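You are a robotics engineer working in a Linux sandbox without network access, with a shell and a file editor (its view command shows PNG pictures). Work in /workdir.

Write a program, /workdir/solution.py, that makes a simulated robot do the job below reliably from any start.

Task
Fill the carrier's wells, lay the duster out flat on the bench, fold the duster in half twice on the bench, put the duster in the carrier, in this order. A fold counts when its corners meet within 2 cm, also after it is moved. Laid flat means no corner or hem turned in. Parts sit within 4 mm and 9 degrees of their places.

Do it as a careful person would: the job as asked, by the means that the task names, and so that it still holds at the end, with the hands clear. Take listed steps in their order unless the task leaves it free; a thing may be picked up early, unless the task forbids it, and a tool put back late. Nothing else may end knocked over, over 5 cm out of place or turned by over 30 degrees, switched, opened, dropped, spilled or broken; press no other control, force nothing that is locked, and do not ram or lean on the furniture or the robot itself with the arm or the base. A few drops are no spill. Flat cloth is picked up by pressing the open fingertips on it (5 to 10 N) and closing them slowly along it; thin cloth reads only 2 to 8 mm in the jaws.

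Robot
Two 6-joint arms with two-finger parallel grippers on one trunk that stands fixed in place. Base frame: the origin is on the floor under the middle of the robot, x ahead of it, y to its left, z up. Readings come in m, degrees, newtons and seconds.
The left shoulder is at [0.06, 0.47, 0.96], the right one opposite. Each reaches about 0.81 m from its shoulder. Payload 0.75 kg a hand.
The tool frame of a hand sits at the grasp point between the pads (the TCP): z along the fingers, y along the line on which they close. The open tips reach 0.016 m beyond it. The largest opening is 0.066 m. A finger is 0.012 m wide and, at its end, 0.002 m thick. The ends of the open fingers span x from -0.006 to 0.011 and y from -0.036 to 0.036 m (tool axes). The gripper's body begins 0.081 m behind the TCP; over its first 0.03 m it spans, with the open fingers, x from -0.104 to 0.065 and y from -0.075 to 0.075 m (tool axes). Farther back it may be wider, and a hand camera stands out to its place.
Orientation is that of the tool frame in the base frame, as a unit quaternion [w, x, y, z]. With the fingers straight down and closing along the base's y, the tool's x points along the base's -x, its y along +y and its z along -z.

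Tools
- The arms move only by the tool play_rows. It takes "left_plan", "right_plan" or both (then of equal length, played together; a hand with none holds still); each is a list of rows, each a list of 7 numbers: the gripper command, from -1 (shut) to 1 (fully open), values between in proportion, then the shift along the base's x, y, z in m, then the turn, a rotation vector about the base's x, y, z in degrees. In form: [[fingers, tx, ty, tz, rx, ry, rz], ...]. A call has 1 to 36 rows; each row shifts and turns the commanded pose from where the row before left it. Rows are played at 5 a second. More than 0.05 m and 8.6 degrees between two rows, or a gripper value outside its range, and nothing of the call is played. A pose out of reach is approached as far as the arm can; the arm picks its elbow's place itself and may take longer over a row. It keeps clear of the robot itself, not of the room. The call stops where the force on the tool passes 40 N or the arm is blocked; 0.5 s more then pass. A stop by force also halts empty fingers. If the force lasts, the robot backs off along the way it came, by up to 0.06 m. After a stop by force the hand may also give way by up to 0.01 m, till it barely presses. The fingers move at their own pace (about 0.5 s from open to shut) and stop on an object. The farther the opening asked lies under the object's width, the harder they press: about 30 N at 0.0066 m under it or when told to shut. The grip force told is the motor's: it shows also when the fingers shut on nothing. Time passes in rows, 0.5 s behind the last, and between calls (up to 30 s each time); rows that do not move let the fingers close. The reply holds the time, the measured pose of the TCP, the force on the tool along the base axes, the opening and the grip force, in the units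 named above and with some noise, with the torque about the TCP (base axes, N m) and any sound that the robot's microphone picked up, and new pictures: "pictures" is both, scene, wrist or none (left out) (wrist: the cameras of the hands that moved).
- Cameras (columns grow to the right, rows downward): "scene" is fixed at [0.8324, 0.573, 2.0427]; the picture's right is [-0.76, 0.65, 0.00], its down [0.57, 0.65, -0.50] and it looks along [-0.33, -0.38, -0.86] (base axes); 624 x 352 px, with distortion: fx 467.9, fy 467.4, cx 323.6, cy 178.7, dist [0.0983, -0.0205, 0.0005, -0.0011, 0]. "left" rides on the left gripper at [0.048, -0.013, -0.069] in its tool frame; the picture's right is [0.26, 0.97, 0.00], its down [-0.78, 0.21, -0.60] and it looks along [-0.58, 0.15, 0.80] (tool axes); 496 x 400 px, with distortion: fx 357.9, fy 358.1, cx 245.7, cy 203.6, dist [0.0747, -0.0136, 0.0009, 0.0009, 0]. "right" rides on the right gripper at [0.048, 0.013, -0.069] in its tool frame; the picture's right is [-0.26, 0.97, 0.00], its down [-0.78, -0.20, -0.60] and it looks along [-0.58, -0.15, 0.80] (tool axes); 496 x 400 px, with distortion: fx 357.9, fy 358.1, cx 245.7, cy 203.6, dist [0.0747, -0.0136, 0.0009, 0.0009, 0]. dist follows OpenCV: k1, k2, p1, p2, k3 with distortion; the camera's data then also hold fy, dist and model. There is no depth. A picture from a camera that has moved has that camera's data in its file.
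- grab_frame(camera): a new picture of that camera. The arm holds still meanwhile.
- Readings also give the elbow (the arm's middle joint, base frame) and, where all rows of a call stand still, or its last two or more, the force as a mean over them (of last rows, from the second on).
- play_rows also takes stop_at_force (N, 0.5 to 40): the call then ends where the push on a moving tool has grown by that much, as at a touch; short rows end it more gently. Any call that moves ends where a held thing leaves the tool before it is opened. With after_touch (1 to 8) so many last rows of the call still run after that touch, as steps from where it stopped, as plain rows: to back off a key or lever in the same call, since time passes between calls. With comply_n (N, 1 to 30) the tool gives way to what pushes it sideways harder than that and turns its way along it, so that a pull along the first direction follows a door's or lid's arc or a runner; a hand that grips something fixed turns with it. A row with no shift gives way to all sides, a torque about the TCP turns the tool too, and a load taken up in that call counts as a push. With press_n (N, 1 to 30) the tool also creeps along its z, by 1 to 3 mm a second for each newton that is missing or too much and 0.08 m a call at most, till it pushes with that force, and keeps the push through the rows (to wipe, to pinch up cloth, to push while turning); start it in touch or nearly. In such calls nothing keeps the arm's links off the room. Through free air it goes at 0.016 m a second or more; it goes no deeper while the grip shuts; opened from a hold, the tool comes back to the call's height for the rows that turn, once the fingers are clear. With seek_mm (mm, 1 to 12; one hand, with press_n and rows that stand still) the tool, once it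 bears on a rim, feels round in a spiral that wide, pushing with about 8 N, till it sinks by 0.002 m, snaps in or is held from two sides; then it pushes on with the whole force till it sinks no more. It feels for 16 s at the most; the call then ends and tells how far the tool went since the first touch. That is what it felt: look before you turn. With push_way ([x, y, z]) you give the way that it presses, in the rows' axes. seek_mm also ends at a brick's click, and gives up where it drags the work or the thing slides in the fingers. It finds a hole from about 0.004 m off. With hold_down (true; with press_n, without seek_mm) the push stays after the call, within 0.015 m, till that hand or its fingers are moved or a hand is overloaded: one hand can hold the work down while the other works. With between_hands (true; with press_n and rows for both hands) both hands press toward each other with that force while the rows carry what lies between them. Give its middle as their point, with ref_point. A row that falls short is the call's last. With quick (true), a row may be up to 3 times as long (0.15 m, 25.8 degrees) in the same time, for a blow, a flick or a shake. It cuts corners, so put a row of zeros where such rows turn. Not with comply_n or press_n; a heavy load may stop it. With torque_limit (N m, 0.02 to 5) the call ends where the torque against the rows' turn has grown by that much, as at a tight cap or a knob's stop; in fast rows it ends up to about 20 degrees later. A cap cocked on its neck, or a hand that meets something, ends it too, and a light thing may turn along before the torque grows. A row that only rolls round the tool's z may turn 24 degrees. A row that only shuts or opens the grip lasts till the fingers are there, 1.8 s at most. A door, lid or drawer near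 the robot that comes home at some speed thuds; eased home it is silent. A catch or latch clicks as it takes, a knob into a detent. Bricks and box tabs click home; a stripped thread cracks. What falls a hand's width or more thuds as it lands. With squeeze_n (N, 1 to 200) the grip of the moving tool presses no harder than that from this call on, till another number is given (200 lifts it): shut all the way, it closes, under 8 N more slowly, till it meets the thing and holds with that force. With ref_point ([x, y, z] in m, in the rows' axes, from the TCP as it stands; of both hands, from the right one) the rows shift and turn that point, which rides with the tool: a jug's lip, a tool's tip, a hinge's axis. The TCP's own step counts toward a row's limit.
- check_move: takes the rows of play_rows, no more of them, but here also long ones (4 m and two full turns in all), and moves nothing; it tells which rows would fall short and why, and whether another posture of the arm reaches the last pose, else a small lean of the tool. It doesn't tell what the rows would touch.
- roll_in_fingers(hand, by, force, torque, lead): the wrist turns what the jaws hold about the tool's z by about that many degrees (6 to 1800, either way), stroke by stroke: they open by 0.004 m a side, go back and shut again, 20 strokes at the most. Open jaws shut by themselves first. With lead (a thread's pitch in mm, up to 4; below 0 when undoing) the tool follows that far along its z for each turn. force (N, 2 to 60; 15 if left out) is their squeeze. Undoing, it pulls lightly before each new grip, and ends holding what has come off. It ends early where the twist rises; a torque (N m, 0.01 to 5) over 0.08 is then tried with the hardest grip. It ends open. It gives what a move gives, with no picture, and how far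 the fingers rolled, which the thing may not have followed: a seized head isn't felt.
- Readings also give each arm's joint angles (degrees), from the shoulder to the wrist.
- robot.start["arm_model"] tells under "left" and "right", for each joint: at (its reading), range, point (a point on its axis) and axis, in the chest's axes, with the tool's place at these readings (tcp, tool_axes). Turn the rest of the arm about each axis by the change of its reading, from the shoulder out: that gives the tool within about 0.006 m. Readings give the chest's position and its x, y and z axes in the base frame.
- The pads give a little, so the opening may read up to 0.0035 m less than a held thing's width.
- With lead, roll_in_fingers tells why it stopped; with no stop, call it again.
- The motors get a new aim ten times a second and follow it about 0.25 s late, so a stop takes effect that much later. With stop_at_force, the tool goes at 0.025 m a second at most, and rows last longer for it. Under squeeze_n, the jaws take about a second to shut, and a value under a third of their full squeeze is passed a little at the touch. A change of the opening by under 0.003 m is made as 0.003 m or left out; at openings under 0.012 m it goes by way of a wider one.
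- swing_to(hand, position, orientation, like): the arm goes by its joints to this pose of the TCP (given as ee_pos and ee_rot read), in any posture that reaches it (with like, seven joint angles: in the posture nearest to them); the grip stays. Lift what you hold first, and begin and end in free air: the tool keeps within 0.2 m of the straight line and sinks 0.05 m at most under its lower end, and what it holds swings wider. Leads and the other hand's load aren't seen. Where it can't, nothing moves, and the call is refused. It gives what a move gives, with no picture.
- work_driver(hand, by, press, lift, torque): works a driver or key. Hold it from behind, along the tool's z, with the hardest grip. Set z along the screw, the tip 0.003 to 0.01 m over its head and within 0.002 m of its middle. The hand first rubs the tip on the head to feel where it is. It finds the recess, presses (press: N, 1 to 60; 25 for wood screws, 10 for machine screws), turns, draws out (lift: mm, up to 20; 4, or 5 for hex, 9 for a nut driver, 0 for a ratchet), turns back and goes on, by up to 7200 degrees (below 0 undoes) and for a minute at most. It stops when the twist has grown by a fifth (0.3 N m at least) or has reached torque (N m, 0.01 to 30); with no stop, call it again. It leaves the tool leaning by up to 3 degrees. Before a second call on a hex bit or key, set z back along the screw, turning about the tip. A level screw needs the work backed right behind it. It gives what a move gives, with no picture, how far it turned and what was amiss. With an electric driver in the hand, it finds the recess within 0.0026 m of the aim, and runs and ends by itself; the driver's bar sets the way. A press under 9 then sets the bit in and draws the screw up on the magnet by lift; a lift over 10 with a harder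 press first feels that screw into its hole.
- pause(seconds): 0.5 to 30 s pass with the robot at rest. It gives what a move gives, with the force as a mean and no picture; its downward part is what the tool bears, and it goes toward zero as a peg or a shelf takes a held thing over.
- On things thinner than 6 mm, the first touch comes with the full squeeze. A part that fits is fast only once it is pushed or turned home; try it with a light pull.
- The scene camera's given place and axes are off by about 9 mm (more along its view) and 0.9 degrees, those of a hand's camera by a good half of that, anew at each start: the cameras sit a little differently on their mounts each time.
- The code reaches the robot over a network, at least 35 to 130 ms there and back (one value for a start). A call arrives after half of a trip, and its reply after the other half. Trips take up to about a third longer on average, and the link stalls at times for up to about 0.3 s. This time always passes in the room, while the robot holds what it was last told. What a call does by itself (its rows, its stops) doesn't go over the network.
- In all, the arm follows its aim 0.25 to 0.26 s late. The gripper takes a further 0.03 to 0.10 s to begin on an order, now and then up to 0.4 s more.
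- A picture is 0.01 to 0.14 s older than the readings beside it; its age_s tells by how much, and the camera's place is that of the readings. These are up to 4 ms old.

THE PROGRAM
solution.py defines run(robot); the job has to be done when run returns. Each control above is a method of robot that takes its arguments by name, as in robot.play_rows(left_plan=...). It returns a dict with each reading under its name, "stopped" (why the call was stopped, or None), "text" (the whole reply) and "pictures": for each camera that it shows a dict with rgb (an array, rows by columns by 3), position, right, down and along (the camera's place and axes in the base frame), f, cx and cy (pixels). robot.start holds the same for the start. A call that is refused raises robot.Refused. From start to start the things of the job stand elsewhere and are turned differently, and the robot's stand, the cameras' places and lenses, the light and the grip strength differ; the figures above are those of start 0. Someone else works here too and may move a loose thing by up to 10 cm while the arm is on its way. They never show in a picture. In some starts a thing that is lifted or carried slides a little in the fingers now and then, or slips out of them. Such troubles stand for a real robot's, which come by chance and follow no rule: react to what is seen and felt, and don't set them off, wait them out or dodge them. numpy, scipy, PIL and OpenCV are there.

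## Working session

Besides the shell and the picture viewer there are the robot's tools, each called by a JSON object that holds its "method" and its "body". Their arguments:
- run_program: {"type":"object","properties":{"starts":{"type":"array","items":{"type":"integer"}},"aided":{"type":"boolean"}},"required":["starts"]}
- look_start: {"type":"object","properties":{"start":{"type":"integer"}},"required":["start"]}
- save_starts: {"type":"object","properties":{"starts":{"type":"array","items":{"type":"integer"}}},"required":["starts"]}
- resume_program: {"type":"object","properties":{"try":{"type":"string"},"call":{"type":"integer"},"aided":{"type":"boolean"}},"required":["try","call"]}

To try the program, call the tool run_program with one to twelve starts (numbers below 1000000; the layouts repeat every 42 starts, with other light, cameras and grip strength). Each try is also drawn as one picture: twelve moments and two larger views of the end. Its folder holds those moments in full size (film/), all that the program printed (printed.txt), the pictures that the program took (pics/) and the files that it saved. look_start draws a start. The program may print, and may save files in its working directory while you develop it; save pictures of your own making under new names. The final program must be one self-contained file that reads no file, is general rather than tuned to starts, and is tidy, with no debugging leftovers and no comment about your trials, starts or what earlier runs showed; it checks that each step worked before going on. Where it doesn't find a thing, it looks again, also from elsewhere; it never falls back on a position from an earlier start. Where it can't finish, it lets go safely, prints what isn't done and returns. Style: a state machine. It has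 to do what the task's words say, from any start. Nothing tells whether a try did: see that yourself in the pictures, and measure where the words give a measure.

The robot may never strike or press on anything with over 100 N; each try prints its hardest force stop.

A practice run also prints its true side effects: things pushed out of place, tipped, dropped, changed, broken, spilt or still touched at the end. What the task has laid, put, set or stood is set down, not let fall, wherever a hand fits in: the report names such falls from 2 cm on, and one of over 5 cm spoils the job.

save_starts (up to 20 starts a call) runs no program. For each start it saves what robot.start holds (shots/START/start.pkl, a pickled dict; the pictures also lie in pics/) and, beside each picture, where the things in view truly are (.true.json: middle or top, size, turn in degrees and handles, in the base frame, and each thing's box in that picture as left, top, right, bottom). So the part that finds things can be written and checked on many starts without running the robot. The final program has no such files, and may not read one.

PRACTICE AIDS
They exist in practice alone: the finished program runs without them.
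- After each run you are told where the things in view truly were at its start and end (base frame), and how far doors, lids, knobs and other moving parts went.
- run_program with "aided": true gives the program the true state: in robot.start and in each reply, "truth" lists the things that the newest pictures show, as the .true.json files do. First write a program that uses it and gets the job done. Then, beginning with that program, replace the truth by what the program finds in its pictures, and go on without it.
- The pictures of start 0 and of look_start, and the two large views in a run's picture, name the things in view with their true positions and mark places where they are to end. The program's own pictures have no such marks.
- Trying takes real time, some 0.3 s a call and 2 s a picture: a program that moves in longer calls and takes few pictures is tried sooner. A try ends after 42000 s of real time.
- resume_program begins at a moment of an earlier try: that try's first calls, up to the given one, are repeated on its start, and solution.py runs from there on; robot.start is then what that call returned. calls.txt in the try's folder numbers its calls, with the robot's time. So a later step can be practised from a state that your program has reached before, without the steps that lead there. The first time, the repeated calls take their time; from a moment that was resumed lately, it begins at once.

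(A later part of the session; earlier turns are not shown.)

```bash
cd /workdir/dev && cat g_job.py && cat devjob.py && cat x_pack.py
```

```text
from e_cloth import *


# ---------------------------------------------------------------- the state machine

class Job:
    """Each state is a method that does one step, checks it and returns the next state."""

    patience = 24       # visits to one state

    def __init__(self, robot):
        self.rig = Rig(robot)
        self.calibration = Calibration(self.rig)
        self.parts = make_parts()
        self.waiting = list(self.parts)
        self.held = self.goals = None       # the carried part in the tool frame, and where it may go
        self.outline = self.expected = None     # the duster as last seen, and where to look for it next
        self.folds = None       # as last seen, since it lay flat; None: it has to be laid out
        self.holds = {}         # the hands that hold it
        self.marks = []         # places where a tip is less (or more) likely to be worth taking
        self.setbacks = collections.Counter()

    @property
    def carrier(self):
        return self.calibration.carrier

    def run(self, state):
        visits = collections.Counter()
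        while state is not None and visits[state] < self.patience:
            visits[state] += 1
            try:
                state = state()
            except Setback as setback:
                print(f"{state.__name__}: {setback}")
                state = self.recover(state)

    def recover(self, state):
        let_go(self.rig)
        if self.holds:
            self.put_duster_down()
        self.setbacks[state] += 1
        if self.setbacks[state] > 5:
            return None
        return self.find_parts if self.waiting else self.inspect_duster

    def get_ready(self):
        rig = self.rig
        park(rig, rig.left, rig.right)
        guess = guess_carrier(rig)
        for arm, angles in ((rig.right, RIGHT_ANGLES), (rig.left, LEFT_ANGLES)):
            calibrate_fingers(rig, self.calibration, arm)
            calibrate_arm(rig, self.calibration, arm, guess, angles)
            park(rig, arm)
        return self.find_parts

    # -------- the wells

    def solids(self, part, margin=0.0):
        return carrier_solids(self.carrier) + [solid(other, margin if other in self.waiting else margin / 2)
                                               for other in self.parts if other is not part and other.frame is not None]

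    def find_parts(self):
        """Look over the bench round the carrier until every loose part has been seen."""
        scores = dict.fromkeys(self.waiting, SURE)
        spots = [part.middle for part in self.waiting[:1] if part.frame is not None] + list(apply(self.carrier, [
            (0.2, 0.11, 0.03), (0.2, 0.0, 0.03), (0.2, -0.11, 0.03), (0.04, 0.07, 0), (0.02, -0.11, 0), (0.2, 0.22, 0),
            (0.3, 0.1, 0), (0.3, -0.1, 0), (0.2, -0.24, 0), (0.0, -0.25, 0), (-0.06, 0.07, 0), (0.02, 0.26, 0)]))
        for number, spot in enumerate(spots):
            view, maps = look_down(self.rig, self.rig.right, spot, 0.34, -0.7 * self.rig.right.toward(spot))
            for part in self.waiting:
                if scores[part] < 0.68:
                    scores[part] = part.find(view, maps, scores[part], part.handled or number > 2)
            if min(scores.values()) > (0.55 if number < 5 else SURE):
                break
        for part in self.waiting:
            if scores[part] == SURE:
                part.frame = None
        self.waiting.sort(key=lambda part: part.frame is None)
        return self.take_part

    def take_part(self):
        rig, arm, part = self.rig, self.rig.right, self.waiting[0]
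        if part.frame is None:
            raise Setback(f"the {part.name} is not found")
        view, maps = look_down(rig, arm, part.middle, 0.21, -0.5 * arm.toward(part.middle))
        score = part.find(view, maps, SURE)
        if score == SURE:
            raise Setback(f"the {part.name} is no longer where it was seen")
        well, part.handled = well_frame(self.carrier, part.name), True
        if length(apply(part.frame, UP * part.height) - apply(well, UP * part.height)) < 0.008:
            return self.check_part
        print(part.name, 'score %.2f' % score, part.frame[:3, 3], part.frame[:3, 2], part.fallen)  # DEV
        hold, self.goals = plan_move(arm, part, self.carrier, self.solids(part, 0.003))
        if hold is None:
            self.waiting.append(self.waiting.pop(0))
            raise Setback(f"there is no room to take the {part.name}")
        grasp(rig, arm, part, hold)
        self.held = in_fingers(rig, arm, part, inverse(hold))
        return self.place_part

    def place_part(self):
        """Stand the part in its well or, where the grip does not allow that, in the compartment to take it anew."""
        rig, arm, part = self.rig, self.rig.right, self.waiting[0]
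        aside = apply(self.carrier, COMPARTMENT)
        for goals in (self.goals, standing_aside(self.carrier, True), [part.frame]):
            _, goal = cheapest(arm, part, goals, inverse(self.held), SPARE / 2, self.solids(part))
            if goal is not None:
                way_ = plan_carry(arm, part, self.held, goal @ inverse(self.held), self.solids(part, 0.012), aside)
                for leg in (way_[0], way_[1:], shifted(goal @ inverse(self.held), UP * 0.038)):
                    rig.move({arm: leg}, speed=0.1)
                    still_held(arm, part)
                self.held = in_fingers(rig, arm, part, self.held)
                if set_down(rig, arm, part, self.held, goal):
                    part.frame, part.fallen = goal, bool(goal[2, 2] < 0.5)
                    return self.check_part if length(gap(goal, well_frame(self.carrier, part.name))[3:]) < 0.005 else self.take_part
        raise Setback(f"the {part.name} cannot be set down")

    def check_part(self):
        part = self.waiting[0]
        spot = 0.6 * part.middle + 0.4 * apply(self.carrier, WELLS_MIDDLE)
        for yaw in (0, 30):
            view, maps = look_down(self.rig, self.rig.right, spot, 0.26, yaw - 0.7 * self.rig.right.toward(spot))
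            follow_carrier(self.calibration, view)
            if seated(part, view, maps, well_frame(self.carrier, part.name)):
                self.waiting.pop(0)
                return self.take_part if self.waiting else self.inspect_duster
        raise Setback(f"the {part.name} is not seen in its well")

    # -------- the duster

    def put_duster_down(self):
        """The hands that may still hold the duster lay it down: where it was taken if that is near, else in the open."""
        rig, holds = self.rig, self.holds
        if all(arm.tip[2] < BENCH + 0.15 for arm in holds):
            tools = {arm: hold.tool if length(gap(arm.tool, hold.tool)[3:]) < 0.12 else arm.tool for arm, hold in holds.items()}
            rig.move({arm: shifted(tool, UP * (0.012 - clearance(apply(tool, hand_points(GAPE)), self.solids(None))))
                      for arm, tool in tools.items()}, speed=0.1)
            release(rig, holds)
        elif len(holds) == 1:
            trail_out(rig, holds, next(iter(holds)), apply(self.carrier, HAND_OVER + (0.04, 0.08, 0)))
        else:
            swing_out(rig, holds, lane(self.carrier, 0.275), min(length(rig.left.tip - rig.right.tip), 0.3))

    def inspect_duster(self):
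        """See how the duster lies, and go on with the step that it is ready for."""
        self.outline = find_duster(self.rig, self.carrier, self.expected)
        self.expected, folds = self.outline.middle, self.outline.folds()
        draw(self.rig, self.outline, str(folds))  # DEV
        self.folds = folds if not folds or self.folds is not None and folds <= self.folds + 1 else None
        checkpoint(self)  # DEV
        return {None: self.open_duster, 0: self.fold_first, 1: self.fold_second, 2: self.stow_duster}[self.folds]

    def open_duster(self):
        rig, carrier, solids = self.rig, self.carrier, self.solids(None)
        cost, first, second, pulled = choose_tips(rig, self.outline, carrier, self.marks, solids)
        spot = apply(carrier, HAND_OVER)
        if cost > 11:
            self.expected = spot + (0.04, 0.08, 0)
            fetch(rig, self.holds, self.outline, self.expected, solids)
            self.marks = []
            return self.inspect_duster
        self.marks += [(first.point, 0.7), (second.point, 0.7)]
        if pulled is first:
            pull_corner(rig, self.holds, first, second.point, spot, rig.right.toward(spot), solids)
            self.expected, self.marks = (self.expected + spot) / 2, [(spot, -1.5)]
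        elif pulled is second:
            pull_corner(rig, self.holds, second, first.point, first.point + 0.28 * way(70), -110, solids)
            self.marks = [(first.point + 0.28 * way(70), -1.5)]
        else:
            frame = lane(carrier, 0.275)
            take_hem(rig, self.holds, first, second, solids)
            span, near = hang_up(rig, self.holds, frame), np.cross(first.inward + second.inward, second.point - first.point)[2] > 0
            self.expected = apply(frame, (SIDE / 2, SIDE / 2, 0))
            self.marks = [(apply(frame, (0 if near else SIDE, y, 0)), 1.5) for y in (0.01, span + 0.02)]
            if near:
                swing_out(rig, self.holds, frame, span)
            else:
                draw_over_edge(rig, self.holds, frame, span, carrier)
                lay_away(rig, self.holds, frame, span, solids)
        return self.inspect_duster

    def fold_first(self):
        rig, corners, solids = self.rig, self.outline.corners(), self.solids(None)
        first, second = (min(self.outline.tips(), key=lambda tip: length(tip.point - corner)) for corner in corners[[0, 3]])
        take_hem(rig, self.holds, first, second, solids)
        frame = lane(self.carrier, 0.3)
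        self.expected = apply(frame, (SIDE / 4, SIDE / 2, 0))
        fold_square(rig, self.holds, frame, self.carrier)
        return self.inspect_duster

    def fold_second(self):
        fold_strip(self.rig, self.holds, self.outline.corners(), 0.42, self.solids(None))
        return self.inspect_duster

    def stow_duster(self):
        rig = self.rig
        park(rig, rig.left)
        follow_carrier(self.calibration, look_down(rig, rig.right, apply(self.carrier, WELLS_MIDDLE), 0.3)[0])
        take_packet(rig, self.holds, self.outline.corners())
        stow_packet(rig, self.holds, self.carrier)
        o = survey(rig, rig.right, apply(self.carrier, COMPARTMENT)); draw(rig, o, 'in%s' % o.folds()); print('IN', (apply(inverse(self.carrier), o.corners()) - COMPARTMENT)[:, :2].ravel())  # DEV
        return None
from devutil import *
from g_job import *
hook_outline(Outline)
START=os.getcwd().split('start')[-1]
def resumed(name,robot):
    job=Job.__new__(Job); got=load(name,robot)
    if isinstance(got[1],dict): job.rig=got[0]; job.__dict__.update(got[1])
    else:
        job.rig,job.calibration=got[:2]; job.parts=make_parts(); job.waiting=[]
        for p in job.parts: p.frame=well_frame(job.carrier,p.name); p.fallen=False; p.handled=True
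    for k,v in DEFAULTS().items(): job.__dict__.setdefault(k,v)
    job.setbacks=collections.Counter(); numbered(job.rig.robot); return job
def DEFAULTS(): return dict(holds={},folds=None,outline=None,expected=None,marks=[],held=None,goals=None)
def keep(job,name): save(name+'_'+START,job.rig,{k:v for k,v in job.__dict__.items() if k not in('rig','setbacks')})
Arm.balance=np.ones(3,np.float32)
def shot(rig,arm,name): cv2.imwrite('g%s.png'%name,np.uint8(np.clip(rig.look(arm).rgb[...,::-1],0,255)))
def tilt(T,axis,deg): return holding(turn(axis*np.radians(deg))@T[:3,:3],apply(T,TIP))
def variant():
    k=int(open('/workdir/ck/variant').read()); open('/workdir/ck/variant','w').write(str(k+1)); return k
def tcorners(rig):
    return np.array(truth_of(rig.robot.grab_frame(camera='scene'))['duster']['own_corners'])

def checkpoint(job):
    rig=job.rig; rob=rig.robot; rep=rig.reply; rig.robot=None; rig.reply={k:v for k,v in rep.items() if k!='pictures'}
    d={k:v for k,v in job.__dict__.items() if k not in('rig','setbacks')}; job.calibration.sightings=[]
    os.makedirs('ck',exist_ok=True); pickle.dump((rig,d),__import__('gzip').open('ck/%d.pkl.gz'%rob.n,'wb',1)); rig.robot=rob; rig.reply=rep
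    print('STATE folds',job.folds,'t=%.0f'%rep['time'])
builtins.checkpoint=checkpoint
def again(run,call,robot):
    """the job as it was after an inspection; returns it and its next state"""
    job=Job.__new__(Job); job.rig,d=pickle.load(__import__('gzip').open('/workdir/runs/%s/ck/%d.pkl.gz'%(run,call))); job.__dict__.update(d)
    for k,v in DEFAULTS().items(): job.__dict__.setdefault(k,v)
    job.rig.robot=Proxy(robot,call); job.setbacks=collections.Counter(); numbered(job.rig.robot)
    return job,{None:job.open_duster,0:job.fold_first,1:job.fold_second,2:job.stow_duster}[job.folds]

def watch_pinches(job):
    """a picture after every closing"""
    real=job.rig.robot._r
    class W:
        def __getattr__(s,n): return getattr(real,n)
        def play_rows(s,**k):
            side='left' if 'left_plan' in k else 'right'; closing='press_n' in k and k[side+'_plan'][-1][0]<-0.99
            r=real.play_rows(**k,**({'pictures':'wrist'} if closing else {}))
            if closing: cv2.imwrite('g%03dshut_%.0f.png'%(job.rig.robot.n,r[side+'_gripper_width']*1e4),np.uint8(r['pictures'][side]['rgb'][70:370,100:400,::-1]))
            return r
    job.rig.robot._r=W()

def trace_legs(job,split=True):
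    import e_cloth
    real=e_cloth.carry
    def carry(rig,goals,speed=0.2):
        n=len(next(iter(goals.values())))
        for g in ([{a:t[i:i+1] for a,t in goals.items()} for i in range(n)] if split else [goals]):
            real(rig,g,speed); c=tcorners(rig)
            print('LEG',*[((a.tip-UP*BENCH)*1e3).round().astype(int) for a in goals],'|',*((c-UP*BENCH)*1e3).round().astype(int))
    e_cloth.carry=carry

def guarded(f):
    def run(robot):
        quiet()
        try: f(robot)
        except Exception:
            import traceback; print('CRASH',' | '.join(l.strip() for l in traceback.format_exc().split('\n')[-9:] if '^^' not in l and l.strip())[-420:],file=sys.__stdout__)
    return run
from x_fold import *
def rel(rig,say,arm):
    c=tcorners(rig); print(say,'w %.1f'%(arm.width*1e3),((arm.tip-UP*BENCH)*1e3).round(),((c[3]-UP*BENCH)*1e3).round(),'rel',*((c[:3]-c[3])*1e3).round().astype(int))
def trial(job,k,arm,tl=0,follow=1.0,force=7,bite=0.028,gape=0.04,share=0.5):
    rig=job.rig; q=job.outline.corners(); inward=np.cross(UP,unit(q[1]-q[0])); p=q[0]+share*(q[1]-q[0])+getattr(job,'moved',0)
    crease=close_look(rig,arm,p).edge(p,inward)
    tool=over_hem(arm,crease+(bite-gape/2-(BITE-GAPE/2))*inward,inward,job.solids(None),20,tl); closing=unit(at_height(tool[:3,1],0))
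    press_on(rig,arm,tool,gape,force); print('TRIAL',k,tl,follow,force,bite,gape,'lean %.0f yaw %.0f'%(np.degrees(np.arccos(-tool[2,2])),bearing(closing)-bearing(inward)),crease); rel(rig,' pressed',arm)
    widths=np.r_[np.arange(gape-0.005,0.006,-0.005),0,0]; steps=-follow*np.diff(np.r_[gape,np.maximum(widths,0.004)])/2
    rig.take(rig.robot.play_rows(**{arm.side+'_plan':[[float(order(w)),*map(float,s*closing),0,0,0] for w,s in zip(widths,steps)]},press_n=force,push_way=DOWN)); arm.grip=-1.0
    rel(rig,' shut',arm); shot(rig,arm,'%02da'%k); T=arm.tool; yaw=yaw_of(arm); tip=at_height(arm.tip,BENCH)
    rig.move({arm:[aloft(arm,tip+UP*z-d*inward,yaw) for z,d in ((0.03,0),(0.09,0.01))]},speed=0.08); rel(rig,' up',arm); shot(rig,arm,'%02db'%k)
    rig.move({arm:[aloft(arm,tip+UP*z-0.04*inward,yaw,20,bearing(inward)) for z in (0.05,0.016)]},speed=0.08); job.moved=getattr(job,'moved',0)-0.04*inward
    release(rig,{arm:Hold(T,outward=-90)}); rel(rig,' off',arm)
def pinned(job,k,pin=0.042,deep=0.022,back=0.004,lean=50,opening=0.04,share=0.5,wide=0.05,force=6):
    rig=job.rig; L,arm=rig.arms; q=job.outline.corners(); inward=np.cross(UP,unit(q[1]-q[0])); p=q[0]+share*(q[1]-q[0])+getattr(job,'moved',0)
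    crease=close_look(rig,arm,p).edge(p,inward); print('TRIAL',k,pin,deep,back,crease)
    rot=hand(bearing(inward)-90,lean,bearing(inward))
    def at(inset,height,width=opening): return holding(rot,crease+inset*inward+UP*height,lower_finger(rot,width))
    rig.move({arm:at(-0.06,0.06)},grips={arm:order(opening)})
    press_on(rig,L,holding(hand(bearing(-inward),44),crease+pin*inward),wide,force); rel(rig,' pinned',L)
    rig.move({arm:[at(-0.015,0.03),at(-0.015,0.009)]},speed=0.08); rig.play({arm:[None]*6},press_n=3,push_way=DOWN)
    height=apply(arm.tool,lower_finger(rot,opening))[2]-BENCH
    rig.move({arm:at(deep,height)},speed=0.04); rel(rig,' under',arm); shot(rig,arm,'%02da'%k); print(L.force,arm.force,(apply(arm.tool,lower_finger(rot,opening))-crease)*1e3)
    widths=np.r_[np.arange(opening-0.007,0.006,-0.007),0,0]
    rig.play({arm:[at(deep-back*np.clip((0.025-w)/0.015,0,1),height+0.001,max(w,0.006)) for w in widths]},{arm:order(widths)}); rel(rig,' shut',arm); shot(rig,arm,'%02db'%k)
    rig.move({L:shifted(L.tool,UP*0.03+0.01*inward)},speed=0.08); rig.move({L:backed(L.tool,0.1)}); park(rig,L); rel(rig,' free',arm)
    job.holds[arm]=Hold(arm.tool,wrap(bearing(inward)-yaw_of(arm)))
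    rig.move({arm:shifted(arm.tool,UP*0.02-0.01*inward)},speed=0.06); rel(rig,' up',arm)
```

```bash
cd /workdir/dev && sed -n 314,430p e_cloth.py
```

```text
def take_corner(rig, holds, arm, tip, other, solids):
    """Look at a tip closely and pinch it by the hem that runs toward another point."""
    for _ in range(3):
        outline = close_look(rig, arm, tip.point + 0.02 * tip.inward)
        near = [seen for seen in outline.tips() if length(seen.point - tip.point) < 0.05]
        if not near:
            draw(rig, outline, 'lost')  # DEV
            raise Setback("the duster's corner is no longer where it was seen")
        tip = outline.sharpened(min(near, key=lambda seen: length(seen.point - tip.point) + seen.angle / 2000))
        tool, inward, along = over_corner(arm, tip, other, solids)
        draw(rig, outline, 'tip', [] if tool is None else apply(tool, [TIP + [0, s * GAPE / 2, 0] for s in (1, -1)]))  # DEV
        if pinch(rig, arm, tool, inward):
            yaw = yaw_of(arm)
            holds[arm] = Hold(arm.tool, bearing(along) - yaw, bearing(-inward) - yaw, 0.024 + 0.004 * (inward @ along))
            return
    raise Setback("the fingers got no hold of the duster")


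def carry(rig, goals, speed=0.2):
    """Take the hands that hold the duster through their poses (with no speed, one a row), and see that it came along."""
    if any(tool is None for tools in goals.values() for tool in tools):
        raise Setback("a place is out of reach")
    widths = {arm: arm.width for arm in goals}
    if speed is None:
        rig.play(goals, quick=True)
    else:
        rig.move(goals, speed)
    for arm, tools in goals.items():
        note(rig, 'carried', arm, tools[-1])  # DEV
        if arm.width < HELD <= widths[arm]:
            raise Setback("the duster slipped out of the fingers")
        if length(gap(arm.tool, tools[-1])[3:]) > 0.04:
            raise Setback("a hand that carries the duster was held up")


def release(rig, holds):
    """Open the fingers that hold the cloth, stroke its hem outward with the inner ones and lift them off."""
    rig.play({arm: [None] * 3 for arm in holds}, dict.fromkeys(holds, order(GAPE)))
    strokes = {}
    for arm, hold in holds.items():
        outward = yaw_of(arm) + hold.outward
        tools = [aloft(arm, arm.tip + out * way(outward) - UP * down, yaw_of(arm), lean, outward) for out, down, lean in STROKE]
        strokes[arm] = [arm.tool if tool is None else tool for tool in tools]
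    rig.move(strokes, speed=0.08)
    rig.move({arm: clear_of_bench(arm) for arm in holds}, grips=dict.fromkeys(holds, 1.0))
    holds.clear()


STROKE = ((0.012, 0.002, 8), (0.045, 0.003, 8))


# ---------------------------------------------------------------- laying the duster out

HAND_OVER = np.array([0.04, 0.27, 0.0])     # a spot beside the carrier that both hands reach


def lane(carrier, least_x):
    """A frame for the work left of the carrier, its origin where the duster's near right corner is to lie."""
    frame = holding(spin(min(bearing(carrier[:3, 0]), 0.0)), apply(carrier, (0.215, 0.225, 0)), np.array([SIDE, 0, 0]))
    return shifted(frame, frame[:3, :2] @ np.maximum([least_x, -0.01] - frame[:2, 3], 0))


def choose_tips(rig, outline, carrier, marks, solids):
    """The tips most like the ends of one hem, for the right hand and the left, and which to pull into reach first."""
    def doubt(tip):
        return (abs(tip.angle - 88) / 15 + min(outline.roughness(tip), 40) / 12
                + sum(weight for point, weight in marks if length(tip.point - point) < 0.055))

    def taking(arm, tip, other, *more):
        return over_corner(arm, tip, other.point, solids + list(more))[0]

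    tips = [tip for tip in outline.tips() if apply(inverse(carrier), tip.point)[0] > -0.142]
    doubts, choices = [doubt(tip) for tip in tips], []
    for (first, one), (second, two) in itertools.permutations(zip(tips, doubts), 2):
        across = second.point - first.point
        cost = (one + two + 40 * outline.bulge(first, second) + 0.5 * (1 - unit(across)[1])
                + max(3 * (SIDE - length(across)), 40 * (length(across) - SIDE - 0.01)))
        right = taking(rig.right, first, second)
        if right is not None and across[1] > 0.08 and taking(rig.left, second, first, hand_solid(right)) is not None:
            choices.append((cost, first, second, None))
        elif length(first.point - apply(carrier, HAND_OVER)) > 0.07 and taking(rig.left, first, second) is not None:
            choices.append((cost + 1.0, first, second, first))
        elif right is not None and taking(rig.left, second, first) is not None:
            choices.append((cost + 1.0, first, second, second))
    for c in sorted(choices, key=lambda choice: choice[0])[:3]: print('   CHOICE %.1f: %d %d pull %s' % (c[0], c[1].angle, c[2].angle, c[3] and int(c[3].angle)))  # DEV
    return min(choices, key=lambda choice: choice[0], default=(np.inf, None, None, None))


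def pull_corner(rig, holds, tip, other, goal, hem, solids):
    """Pull a tip low over the bench to a goal, and leave its hem pointing along a bearing."""
    arm = rig.left
    take_corner(rig, holds, arm, tip, other, solids)
    points = at_height(goal + 0.3 * (arm.tip - goal), BENCH + 0.03), at_height(goal, BENCH + 0.011)
    carry(rig, {arm: [aloft(arm, point, hem - holds[arm].hem) for point in points]})
    release(rig, holds)


def fetch(rig, holds, outline, goal, solids):
    """Take the duster by a bunch from its middle, wherever it lies, and trail it out round a goal."""
    spots = outline.grid.points(BENCH)[::5, ::5][outline.mask[::5, ::5]]
    for spot, arm in itertools.product(spots[np.argsort(-outline.depth(spots))], rig.arms):
        tool = aloft(arm, spot, arm.toward(spot))
        if tool is not None and has_room(tool, OPENING, solids):
            break
    else:
        raise Setback("the duster is out of reach")
    park(rig, rig.other(arm))
    if not pinch(rig, arm, tool, np.zeros(3), opening=OPENING):
        raise Setback("the fingers got no hold of the duster")
    holds[arm] = Hold(arm.tool)
    carry(rig, {arm: [clear_of_bench(arm, 0.25)]})
    trail_out(rig, holds, arm, goal)


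def trail_out(rig, holds, arm, goal):
    """Lay the duster that hangs from one hand down round a goal."""
    ahead = way(rig.right.toward(goal))
```

```bash
cd /workdir/dev && cat a_core.py
```

```text
import collections
import itertools

import cv2
import numpy as np
from scipy import ndimage
from scipy.optimize import least_squares
from scipy.spatial.transform import Rotation

BENCH = 0.740       # height of the bench's top
UP = np.array([0.0, 0.0, 1.0])
OPENING = 0.066     # of the fully open fingers
TIP = np.array([0.003, 0.0, 0.016])     # middle of the fingertips, in the tool frame


class Setback(Exception):
    """A step did not work out."""


# ---------------------------------------------------------------- geometry

def turn(vector):
    """Rotation matrix of a rotation vector (radians)."""
    return cv2.Rodrigues(np.asarray(vector, float))[0]


def turn_of(matrix):
    """Rotation vector (radians) of a rotation matrix."""
    return Rotation.from_matrix(matrix).as_rotvec()


def spin(degrees):
    return turn(UP * np.radians(degrees))


def pose(rotation=None, position=(0, 0, 0)):
    frame = np.eye(4)
    if rotation is not None:
        frame[:3, :3] = rotation
    frame[:3, 3] = position
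    return frame


def shifted(frame, shift):
    return pose(frame[:3, :3], frame[:3, 3] + shift)


def nudged(frame, step):
    """The frame turned about its own origin by step[:3] and shifted by step[3:]."""
    return pose(turn(step[:3]) @ frame[:3, :3], frame[:3, 3] + step[3:])


def gap(frame, goal):
    """The step with which nudged() takes frame to goal."""
    return np.r_[turn_of(goal[:3, :3] @ frame[:3, :3].T), goal[:3, 3] - frame[:3, 3]]


def apply(frame, points):
    return np.asarray(points, float) @ frame[:3, :3].T + frame[:3, 3]


def inverse(frame):
    return pose(frame[:3, :3].T, -frame[:3, :3].T @ frame[:3, 3])


def length(vector):
    return np.linalg.norm(vector, axis=-1)


def unit(vector):
    return vector / np.maximum(length(vector), 1e-12)[..., None]


def bearing(vector):
    return np.degrees(np.arctan2(vector[1], vector[0]))


def way(degrees):
    return spin(degrees)[:, 0]


def wrap(degrees, period=360):
    return (degrees + period / 2) % period - period / 2


def at_height(point, height):
    return np.array([point[0], point[1], height])


def hand(yaw, lean=0.0, toward=None):
    """Fingers down with the camera looking along yaw; then the tips lean toward a bearing."""
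    axis = np.cross(way(yaw if toward is None else toward), UP)
    return turn(axis * np.radians(lean)) @ spin(yaw) @ np.diag([-1.0, 1.0, -1.0])


def holding(rotation, point, local=TIP):
    """The tool pose that brings a point of the tool to a point in the room."""
    return pose(rotation, np.asarray(point, float) - rotation @ local)


def between(first, last, count):
    step = gap(first, last)
    return [nudged(first, step * (i + 1) / count) for i in range(count)]


def soften(errors, scale):
    """Errors whose squares make a robust cost."""
    return np.sign(errors) * np.sqrt(np.log1p((errors / scale) ** 2)) * scale


# ---------------------------------------------------------------- pictures

class View:
    """A picture with its lens and the place it was taken from."""

    def __init__(self, picture):
        self.rgb = np.asarray(picture["rgb"], np.float32)
        u, _, vt = np.linalg.svd(np.array([picture[k] for k in ("right", "down", "along")], float).T)
        self.told = self.pose = pose(u @ vt, picture["position"])
        self.focal = np.array([picture["f"], picture.get("fy", picture["f"])], float)
        self.centre = np.array([picture["cx"], picture["cy"]], float)
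        self.dist = np.array(picture.get("dist", np.zeros(5)), float)
        self.size = np.array(self.rgb.shape[1::-1])
        self.clear = np.ones(self.rgb.shape[:2], bool)      # not hidden by the fingers
        self.joints = self.tool = None

    @property
    def eye(self):
        return self.pose[:3, 3]

    def pixels(self, points, camera=None):
        local = apply(inverse(self.pose if camera is None else camera), points)
        x, y = np.moveaxis(local[..., :2] / np.maximum(local[..., 2:], 1e-3), -1, 0)
        k1, k2, p1, p2, k3 = self.dist
        r2 = np.minimum(x * x + y * y, 2.0)
        k = 1 + r2 * (k1 + r2 * (k2 + r2 * k3))
        bent = [x * k + 2 * p1 * x * y + p2 * (r2 + 2 * x * x), y * k + p1 * (r2 + 2 * y * y) + 2 * p2 * x * y]
        return np.clip(np.stack(bent, -1) * self.focal + self.centre, -1e4, 1e4)

    def rays(self, pixels):
        """Directions of pixels in the camera's frame."""
        lens = np.array([[self.focal[0], 0, self.centre[0]], [0, self.focal[1], self.centre[1]], [0, 0, 1]])
        flat = cv2.undistortPoints(np.asarray(pixels, float).reshape(-1, 1, 2), lens, self.dist).reshape(-1, 2)
        return np.c_[flat, np.ones(len(flat))]

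    def on_level(self, pixels, height):
        rays = self.rays(pixels) @ self.pose[:3, :3].T
        return self.eye + rays * ((height - self.eye[2]) / np.minimum(rays[:, 2], -1e-3))[:, None]

    def sees(self, pixels):
        inside = ((pixels >= 2) & (pixels <= self.size - 3)).all(-1)
        index = np.clip(np.rint(pixels), 0, self.size - 1).astype(int)
        return inside & self.clear[index[..., 1], index[..., 0]]


def sample(image, pixels):
    return ndimage.map_coordinates(image, [pixels[..., 1], pixels[..., 0]], order=1, mode="nearest")


def blur(image, sigma):
    return cv2.GaussianBlur(image, (0, 0), sigma)


def peaks(scores):
    """Place (fractional index) and height of each row's highest score."""
    rows, best = np.arange(len(scores)), scores[:, 1:-1].argmax(1) + 1
    a, b, c = scores[rows, best - 1], scores[rows, best], scores[rows, best + 1]
    return best + np.clip(0.5 * (a - c) / np.minimum(a - 2 * b + c, -1e-6), -1, 1), b


class Grid:
    """A level raster over the bench; rows run along x, columns along y."""

    def __init__(self, low, high, step):
        self.low, self.step = np.array(low[:2], float), step
        self.shape = tuple(np.ceil((np.array(high[:2]) - self.low) / step).astype(int))

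    def points(self, height):
        cells = np.moveaxis(np.indices(self.shape), 0, -1)
        return np.concatenate([self.place(cells), np.full(self.shape + (1,), height)], -1)

    def place(self, cells):
        return self.low + np.asarray(cells) * self.step

    def cells(self, points):
        return (np.asarray(points)[..., :2] - self.low) / self.step

    def unwarp(self, view, image, height):
        """The image as seen from straight above, and where the view covers it."""
        pixels = view.pixels(self.points(height)).astype(np.float32)
        flat = cv2.remap(image, pixels[..., 0], pixels[..., 1], cv2.INTER_LINEAR, borderMode=cv2.BORDER_REPLICATE)
        return flat, view.sees(pixels)


# ---------------------------------------------------------------- the fingers in a hand's picture

def finger_corners(width):
    """Near and far corner of each fingertip, in the tool frame."""
    return np.array([[x, side * width / 2, 0.016] for side in (1, -1) for x in (0.0089, -0.0016)])


def finger_edges(width):
    """For each finger its near side, its end and its far side, as (from, to) in the tool frame."""
    corners, edges = finger_corners(width).reshape(2, 2, 3), []
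    for side, (near, far) in zip((1, -1), corners):
        edges += [(near, near + 0.024 * np.array([0.222, 0.37 * side, -1])), (near, far),
                  (far, far + 0.03 * np.array([-0.313, 0.075 * side, -1]))]
    return np.array(edges)


def hide_fingers(view, width):
    hidden = np.zeros(view.clear.shape, np.uint8)
    camera = inverse(view.tool) @ view.pose
    for near, _, far in finger_edges(width).reshape(2, 3, 2, 3):
        tips, sides = view.pixels(np.array([near, far]), camera).transpose(1, 0, 2)
        ends = tips + 900 * unit(sides - tips)
        outline = np.array([ends[0], tips[0], tips[1], ends[1]]).astype(np.int32)
        cv2.fillPoly(hidden, [outline], 1)
    view.clear = cv2.dilate(hidden, np.ones((7, 7), np.uint8)) == 0


def find_fingertips(view, mount, width):
    """Rays to the four corners of the fingertips, or None where the background hides them."""
    light = blur(view.rgb.mean(2), 0.8)
    edges = finger_edges(width)
    points = edges[:, :1] + np.linspace(0.12, 0.88, 12)[None, :, None] * (edges[:, 1:] - edges[:, :1])

    def outline(step):
        pixels = view.pixels(points, nudged(mount, step))
        normals = unit(pixels[:, -1] - pixels[:, 0])[:, ::-1] * [1, -1]
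        inside = pixels.reshape(2, -1, 2).mean(1).repeat(3, 0)
        normals *= np.sign(((pixels.mean(1) - inside) * normals).sum(1))[:, None]
        return pixels.reshape(-1, 2), normals.repeat(12, 0)

    step = np.zeros(6)
    for span in (45, 25, 12, 6, 4):
        pixels, normals = outline(step)
        offsets = np.arange(-span - 1, span + 1.01, 0.5)
        values = sample(light, pixels[:, None] + offsets[None, :, None] * normals[:, None])
        index, rise = peaks(values[:, 4:] - values[:, :-4])
        found, good = pixels + (index * 0.5 - span)[:, None] * normals, rise > 12

        def misfit(trial):
            guess, across = outline(trial)
            errors = ((guess - found) * across).sum(1) * good
            return np.r_[soften(errors, span / 5) / 0.5, trial[:3] / 0.015, trial[3:] / 0.006]
        step = least_squares(misfit, step, method="lm").x
    lines = []
    for edge, usable in zip(found.reshape(6, 12, 2), good.reshape(6, 12)):
        if usable.sum() < 8:
            return None
        rays = view.rays(edge[usable])
        dx, dy, x, y = cv2.fitLine(np.float32(rays[:, :2] * 400), cv2.DIST_HUBER, 0.3, 1e-3, 1e-3).ravel()
        lines.append(np.array([-dy, dx, (dy * x - dx * y) / 400]))
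        if np.median(abs(rays @ lines[-1])) > 0.001:
            return None
    rays = np.array([np.cross(lines[i], lines[i + 1]) for i in (0, 1, 3, 4)])
    rays /= rays[:, 2:]
    fitted = apply(inverse(nudged(mount, step)), finger_corners(width))
    return rays if abs(fitted / fitted[:, 2:] - rays).max() < 0.007 else None


# ---------------------------------------------------------------- the carrier

DECK = 0.025        # height of the wells' deck over the bench
FLOOR = 0.004       # of the wells' and the compartment's floor
WELLS = {           # in the carrier's frame: middle, half sizes of the painted ring, weights of its colour
    "screen spray": ((0.073, -0.079), (0.0211, 0), (0.2, 0.2, 0.2)),
    "contact cleaner": ((0.073, -0.1414), (0.0238, 0), (1, -0.5, -0.5)),
    "dusting brush": ((0.004, -0.079), (0.0172, 0), (1, 0, -1)),
    "heat paste": ((0.004, -0.1414), (0.0273, 0), (-1, 0, 1)),
    "solder dispenser": ((-0.065, -0.079), (0.0148, 0), (-0.6, 1, -0.4)),
    "fuse pack": ((-0.065, -0.1414), (0.0136, 0.0234), (0.5, 0, -0.5)),
}
WELLS_MIDDLE = np.array([0.004, -0.110, DECK])
COMPARTMENT = np.array([0.0, 0.065, FLOOR])


def carrier_at(x, y, yaw):
    return pose(turn(UP * yaw), (x, y, BENCH))


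def well_ring(name):
    """Points along a well's ring and their outward normals, in the carrier's frame."""
    middle, (a, b), _ = WELLS[name]
    if b:
        long, short = np.linspace(-0.8, 0.8, 12), np.linspace(-0.7, 0.7, 8)
        points = np.r_[np.c_[np.full(12, a), long * b], np.c_[short * a, np.full(8, b)]]
        normals = np.r_[np.tile([1.0, 0], (12, 1)), np.tile([0, 1.0], (8, 1))]
        points, normals = np.r_[points, -points], np.r_[normals, -normals]
    else:
        angles = np.arange(40) * np.pi / 20
        normals = np.c_[np.cos(angles), np.sin(angles)]
        points = a * normals
    return np.c_[points + middle, np.full(40, DECK)], np.c_[normals, np.zeros(40)]


def ring_colour(view, name):
    return view.rgb @ np.float32(WELLS[name][2])


def search_carrier(view, low, high, yaws):
    """The carrier's frame, as it seems in this view, where the pattern of the rings fits best."""
    grid = Grid(low, high, 0.002)
    ridges = {}
    for name in WELLS:
        flat, seen = grid.unwarp(view, ring_colour(view, name), BENCH + DECK)
        ridge = blur(flat, 0.8) - blur(flat, 2.0)
        ridges[name] = np.clip(ridge, -2.5, 2.5) * seen
    best, found = -np.inf, None
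    for scale in (0.9, 0.95, 1.0, 1.05, 1.1):
        def response(name, yaw):
            kernel = np.zeros((37, 37), np.float32)
            ring = (well_ring(name)[0] - [*WELLS[name][0], DECK]) @ spin(yaw).T * scale / grid.step
            np.add.at(kernel, tuple(np.rint(ring[:, :2] + 18).astype(int).T), 1 / len(ring))
            return cv2.filter2D(ridges[name], -1, kernel, borderType=cv2.BORDER_CONSTANT)
        discs = {name: cv2.dilate(response(name, 0), np.ones((3, 3))) for name in WELLS if not WELLS[name][1][1]}
        for yaw in yaws:
            total = 0
            for name, (middle, _, _) in WELLS.items():
                scores = discs[name] if name in discs else cv2.dilate(response(name, yaw), np.ones((3, 3)))
                offset = spin(yaw)[:2, :2] @ (middle - WELLS_MIDDLE[:2]) * scale / grid.step
                total = total + cv2.warpAffine(scores, np.float32([[1, 0, -offset[1]], [0, 1, -offset[0]]]),
                                               scores.shape[::-1])
            total = blur(total, 1.0)
            if total.max() > best:
                best, found = total.max(), (scale, yaw, np.unravel_index(total.argmax(), total.shape))
    scale, yaw, cell = found
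    middle = view.eye + (at_height(grid.place(cell), BENCH + DECK) - view.eye) / scale
    return holding(spin(yaw), middle, WELLS_MIDDLE), best


def fit_rings(view, carrier, spans=(0.008, 0.004, 0.002, 0.0015), trust=(0.1, 0.05)):
    """The camera's pose in the carrier's frame, its weight matrix and how many ring points agree."""
    prior = camera = inverse(carrier) @ view.pose
    colours = {name: blur(ring_colour(view, name), 0.8) for name in WELLS}
    fine, side = 0.00025, 12
    for span in spans:
        marks, normals, rays = [], [], []
        offsets = np.arange(-span - side * fine, span + (side + 0.5) * fine, fine)
        for name in WELLS:
            points, outward = well_ring(name)
            pixels = view.pixels(points[:, None] + offsets[None, :, None] * outward[:, None], camera)
            values = ndimage.uniform_filter1d(sample(colours[name], pixels), 5, axis=1)
            middle, inner, outer = values[:, side:-side], values[:, :-2 * side], values[:, 2 * side:]
            index, _ = peaks(ndimage.gaussian_filter1d(middle - (inner + outer) / 2, 2, axis=1))
            height = (middle - np.maximum(inner, outer))[np.arange(40), np.rint(index).astype(int)]
            good = view.sees(pixels).all(1) & (height > max(4, 0.35 * np.percentile(height, 80)))
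            if good.any():
                marks.append(points[good])
                normals.append(outward[good])
                rays.append(view.rays(view.pixels(points + (index * fine - span)[:, None] * outward, camera)[good]))
        if sum(map(len, marks)) < 30:
            return None, None, 0
        marks, normals, rays = np.vstack(marks), np.vstack(normals), np.vstack(rays)

        def errors(step):
            trial = nudged(camera, step)
            sight = rays @ trial[:3, :3].T
< truncated lines 360-365 >
..."lm")
        agreeing = int((abs(errors(fit.x)) < 0.7).sum())
        camera = nudged(camera, fit.x)
    spread = np.linalg.inv(fit.jac.T @ fit.jac) + np.diag(np.repeat([0.002, 0.0005], 3) ** 2)
    return camera, np.linalg.cholesky(np.linalg.inv(spread)).T, agreeing


# ---------------------------------------------------------------- the arms

def order(width):
    """The gripper command for an opening."""
    return np.clip(2 * np.asarray(width) / OPENING - 1, -1, 1)


class Arm:
    """One arm: its kinematics, the errors of its readings and the slack in its joints."""

    JOINTS = [0, 1, 3, 4, 5, 6]
    # Unknowns: joint offsets, base shift, camera mount (turn, shift), joint gains.
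    USUAL = np.r_[np.radians([0, -1.25, 0.55, 0, 0, 0]), 0, 0, -0.006, [0] * 6, 0.002, -0.006, -0.011, 0.003, -0.011, -0.004]
    SPREAD = np.r_[np.radians([0.8, 0.5, 0.6, 3, 3, 3]), 0.01, 0.005, 0.003, [0.008] * 3, [0.005] * 3, [0.004] * 6]
    TYPICAL = np.radians([0, 10, 95, 0, 70, 0])

    def __init__(self, side, start):
        self.side = side
        model = start["arm_model"][side]
        chest = pose(np.array(start["chest axes"], float).T, start["chest position"])
        self.zero = np.radians(model["at"])[self.JOINTS]
        self.limits = np.radians(model["range"])[self.JOINTS]
        self.axes = unit(np.array(model["axis"])[self.JOINTS] @ chest[:3, :3].T)
        self.pivots = apply(chest, np.array(model["point"])[self.JOINTS])
        u, _, vt = np.linalg.svd(np.array(model["tool_axes"]).T)
        self.rest = chest @ pose(u @ vt, model["tcp"])
        self.shoulder = self.pivots[1]
        self.span = length(self.pivots[2] - self.pivots[1]) + length(self.pivots[4] - self.pivots[2])
        self.wrist = apply(inverse(self.rest), self.pivots[4])
        self.errors = self.USUAL
        self.slack = np.zeros(6)
        self.grip = 1.0
        self.balance = np.ones(3, np.float32)       # of its camera's colours
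        self.read(start)
        self.mount = inverse(self.chain(self.joints)[0]) @ View(start["pictures"][side]).told

    def read(self, reply):
        w, x, y, z = reply[self.side + "_ee_rot"]
        told = pose(Rotation.from_quat([x, y, z, w]).as_matrix(), reply[self.side + "_ee_pos"])
        self.joints = self.solve(told, np.radians(reply[self.side + "_joint angles"])[self.JOINTS])
        self.width = reply[self.side + "_gripper_width"]
        self.force = np.array(reply.get(self.side + "_mean force", reply[self.side + "_ft_force"]))

    def chain(self, joints):
        """The tool's pose at these joint angles, and its Jacobian."""
        frame, axes, pivots = np.eye(4), np.empty((6, 3)), np.empty((6, 3))
        for i in range(6):
            axes[i], pivots[i] = frame[:3, :3] @ self.axes[i], apply(frame, self.pivots[i])
            rotation = turn(self.axes[i] * (joints[i] - self.zero[i]))
            frame = frame @ pose(rotation, self.pivots[i] - rotation @ self.pivots[i])
        tool = frame @ self.rest
        return tool, np.c_[axes, np.cross(axes, tool[:3, 3] - pivots)].T

    def solve(self, tool, joints):
        for _ in range(25):
            frame, jacobian = self.chain(joints)
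            miss = gap(frame, tool)
            if abs(miss).max() < 1e-5:
                break
            step = np.linalg.solve(jacobian.T @ jacobian + 1e-5 * np.eye(6), jacobian.T @ miss)
            joints = joints + step * min(1.0, 0.4 / abs(step).max())
        return joints

    def true_joints(self, joints, errors):
        return joints + errors[:6] + errors[15:] * (joints - self.TYPICAL)

    def tool_at(self, joints, errors=None):
        """Where the tool truly is when the joints read so."""
        errors = self.errors if errors is None else errors
        return shifted(self.chain(self.true_joints(joints, errors))[0], errors[6:9])

    def joints_for(self, tool, near):
        offsets, gains = self.errors[:6], self.errors[15:]
        joints = self.solve(shifted(tool, -self.errors[6:9]), self.true_joints(near, self.errors))
        return (joints - offsets + gains * self.TYPICAL) / (1 + gains)

    @property
    def tool(self):
        return self.tool_at(self.joints)

    @property
    def tip(self):
        return apply(self.tool, TIP)

    def camera_at(self, view, errors=None):
        errors = self.errors if errors is None else errors
        mount = inverse(self.chain(view.joints)[0]) @ view.told
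        return self.tool_at(view.joints, errors) @ nudged(mount, errors[9:15])

    def toward(self, point):
        return bearing(np.asarray(point)[:2] - self.shoulder[:2])

    def stretch(self, tool):
        """How much of its length the arm needs for this pose."""
        return length(apply(tool, self.wrist) - self.errors[6:9] - self.shoulder) / self.span

    def allows(self, joints):
        """Within the joints' ranges, and with the wrist well away from lying straight."""
        margin = np.radians(5)
        return bool((joints > self.limits[:, 0] + margin).all() and (joints < self.limits[:, 1] - margin).all()
                    and abs(joints[3]) < np.radians(90) and joints[4] > np.radians(12))

    def posture(self, tool):
        """The joint readings for a pose, or None if it is out of reach."""
        if not 0.33 < self.stretch(tool) < 0.975:
            return None
        heading = self.toward(apply(tool, self.wrist)) * self.axes[0][2]
        roll = wrap(self.toward(tool[:3, 3]) - bearing(tool[:3, 1]) + 90) * self.axes[0][2]
        joints = self.joints_for(tool, self.TYPICAL + np.radians([heading, 0, 0, 0, 0, roll]))
        return joints if abs(gap(self.tool_at(joints), tool)).max() < 1e-3 and self.allows(joints) else None

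    def reaches(self, tool):
        return self.posture(tool) is not None

    def route(self, first, goal):
        """Poses along the way to a goal: a straight line if the joints can follow it, else by the joints."""
        last = self.posture(goal)
        line, joints = between(self.tool_at(first), goal, 12), [first]
        for tool in line:
            joints.append(self.joints_for(tool, joints[-1]))
        straight = (all(map(self.allows, joints[2:])) and max(map(self.stretch, line)) < 0.985
                    and abs(np.diff(joints, axis=0)).max() < 0.5)
        if last is None or straight and abs(joints[-1] - last).max() < 0.01:
            return np.array(joints)
        return np.linspace(first, last, 13)

    def aiming(self, rotation, point, distance, spot=(0.0, -0.1)):
        """The tool pose that shows a point, at this distance, between the fingers."""
        mount = nudged(self.mount, self.errors[9:15])
        return holding(rotation, point, apply(mount, distance * unit(np.array([*spot, 1.0]))))

    def friction(self):
        """By how much each joint trails its command; the shoulder's share grows with the reach."""
        reach = length(self.tip[:2] - self.shoulder[:2])
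        return np.radians([0.18, 0.25 + 1.15 * reach, 0.4, 0.2, 0.25, 0.2])

    def rows(self, tools, grips, quick=False):
        """Rows that take the tool through these true poses, allowing for the joints' friction."""
        joints, slack, friction = self.joints, self.slack, self.friction()
        command, rows = self.chain(joints + slack)[0], []
        for tool, grip in zip(tools, grips):
            if tool is not None:
                goal = self.joints_for(tool, joints)
                urge = np.clip((goal - joints) / np.radians(0.08), -1, 1)
                slack = slack + abs(urge) ** 2 * (np.sign(urge) * friction - slack)
                joints = goal
            step = gap(command, self.chain(joints + slack)[0])
            step /= max(1.0, max(length(step[:3]) / np.radians(8.5), length(step[3:]) / 0.049) / (3 if quick else 1))
            command = nudged(command, step)
            rows.append([float(v) for v in (grip, *step[3:], *np.degrees(step[:3]))])
        return rows, (self.joints, joints + slack, slack)

    def catch_up(self, before, aim, slack):
        """After a move: a joint that was dragged along trails by its friction, the others by what is left."""
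        friction = self.friction()
        dragged = (self.joints - before) * np.sign(slack) > np.radians(0.15)
        self.slack = np.clip(np.where(dragged, slack, aim - self.joints), -friction, friction)


class Rig:
    """Both arms and the cameras, in true coordinates."""

    def __init__(self, robot):
        self.robot = robot
        self.left, self.right = Arm("left", robot.start), Arm("right", robot.start)
        self.arms = [self.left, self.right]
        self.reply = robot.start

    def other(self, arm):
        return self.left if arm is self.right else self.right

    def take(self, reply):
        self.reply = reply
        if "left the tool" in (reply["stopped"] or ""):
            self.reply = dict(reply, stopped="slipped")
            reply = self.robot.pause(seconds=1.5)       # the empty fingers shut meanwhile
        for arm in self.arms:
            arm.read(reply)

    def play(self, paths, grips=None, **options):
        """Play poses (None: stand still) row by row. Returns why it was stopped, or None."""
        count = max(map(len, paths.values()))
        for first in range(0, count, 36):
            plans, aims = {}, {}
            for arm, path in paths.items():
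                tools = (list(path) + [None] * count)[:count][first:first + 36]
                orders = np.broadcast_to((grips or {}).get(arm, arm.grip), count)[first:first + 36]
                plans[arm.side + "_plan"], aims[arm] = arm.rows(tools, orders, "quick" in options)
                arm.grip = float(orders[-1])
            self.take(self.robot.play_rows(**plans, **options))
            for arm, aim in aims.items():
                arm.catch_up(*aim)
                if "measured one" in (self.reply["stopped"] or "") or self.reply["stopped"] == "slipped":
                    arm.slack = np.zeros(6)
            if self.reply["stopped"] or "out of reach" in self.reply["text"]:
                return self.reply["stopped"] or "out of reach"
        return None

    def move(self, goals, speed=0.15, **options):
        """Take each arm along straight lines through its poses, all in step."""
        goals = {arm: way_ if isinstance(way_, list) else [way_] for arm, way_ in goals.items()}
        paths, joints = {arm: [] for arm in goals}, {arm: arm.joints for arm in goals}
        for leg in zip(*goals.values()):
            routes = {arm: arm.route(joints[arm], goal) for arm, goal in zip(goals, leg)}
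            count = 1
            for arm, route in routes.items():
                tools = [arm.tool_at(j) for j in route]
                steps = np.array([gap(a, b) for a, b in zip(tools, tools[1:])])
                need = np.maximum(length(steps[:, 3:]) / min(speed / 5, 0.042), length(steps[:, :3]) / np.radians(7))
                count = max(count, int(np.ceil(need.max() * len(need))))
            for arm, route in routes.items():
                shares = np.arange(1, count + 1) / count * (len(route) - 1)
                along = np.array([np.interp(shares, np.arange(len(route)), column) for column in route.T]).T
                paths[arm] += [arm.tool_at(j) for j in along]
                joints[arm] = route[-1]
        return self.play(paths, **options)

    def settle(self, goals, within=0.001, tries=5):
        """Correct what friction and sag have left."""
        for _ in range(tries):
            misses = [gap(arm.tool, goal) for arm, goal in goals.items()]
            if all(length(m[3:]) < within and length(m[:3]) < within * 8 for m in misses):
                return
            if self.play({arm: [goal, None] for arm, goal in goals.items()}):
                return

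    def set_grip(self, arm, width, **options):
        self.play({arm: [None] * 3}, {arm: order(width)}, **options)

    def look(self, arm):
        reply = self.robot.play_rows(**{arm.side + "_plan": [[arm.grip, 0, 0, 0, 0, 0, 0]]}, pictures="wrist")
        self.take(reply)
        view = View(reply["pictures"][arm.side])
        view.rgb, view.joints, view.tool = view.rgb * arm.balance, arm.joints, arm.tool
        view.pose = arm.camera_at(view)
        hide_fingers(view, arm.width)
        return view

    def look_scene(self):
        return View(self.robot.grab_frame(camera="scene")["pictures"]["scene"])


class Calibration:
    """Finds the errors of the arms' readings, and the carrier, from views of its rings."""

    def __init__(self, rig):
        self.rig = rig
        self.sightings, self.fingertips = [], {}
        self.place = None       # x, y and yaw of the carrier

    @property
    def carrier(self):
        return carrier_at(*self.place)

    def add_fingertips(self, arm, view):
        rays = find_fingertips(view, arm.mount, arm.width)
        if rays is not None:
            self.fingertips[arm] = (rays, arm.width)
            self.solve()
        return rays is not None

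    def add_rings(self, arm, view, low, high, yaws):
        seeming, _ = search_carrier(view, low, high, yaws)
        camera, weight, agreeing = fit_rings(view, seeming)
        if agreeing < 100 or length(turn_of((view.pose @ inverse(camera))[:3, :3])[:2]) > np.radians(12):
            return False
        if self.place is None:
            seeming = view.pose @ inverse(camera)
            self.place = np.array([*seeming[:2, 3], np.radians(bearing(seeming[:3, 0]))])
        self.sightings.append((arm, view, camera, weight))
        deck = view.pixels(WELLS_MIDDLE + [(x, y, 0) for x in np.linspace(-0.1, 0.1, 20) for y in np.linspace(-0.06, 0.06, 12)], camera)
        grey = np.float32([np.median(sample(blur(view.rgb[..., k], 1.5), deck[view.sees(deck)])) for k in range(3)])
        arm.balance = arm.balance * (grey.mean() / grey) ** 0.5
        self.solve()
        return True

    def solve(self):
        arms, count = self.rig.arms, len(Arm.SPREAD)
        before = np.zeros(3) if self.place is None else self.place

        def misfit(unknowns):
            errors = dict(zip(arms, unknowns[3:].reshape(2, count)))
            into = inverse(carrier_at(*unknowns[:3]))
            terms = [unknowns[:3] - before] + [(errors[arm] - Arm.USUAL) / Arm.SPREAD for arm in arms]
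            for arm, view, camera, weight in self.sightings:
                terms.append(soften(weight @ gap(camera, into @ arm.camera_at(view, errors[arm])), 4))
            for arm, (rays, width) in self.fingertips.items():
                corners = apply(inverse(nudged(arm.mount, errors[arm][9:15])), finger_corners(width))
                terms.append(((corners / corners[:, 2:] - rays)[:, :2] / 0.002).ravel())
            return np.concatenate(terms)
        fit = least_squares(misfit, np.r_[before, arms[0].errors, arms[1].errors], method="lm", xtol=1e-4, ftol=1e-4)
        for arm, errors in zip(arms, fit.x[3:].reshape(2, count)):
            arm.errors = errors
        if self.place is not None:
            self.place = fit.x[:3]
```

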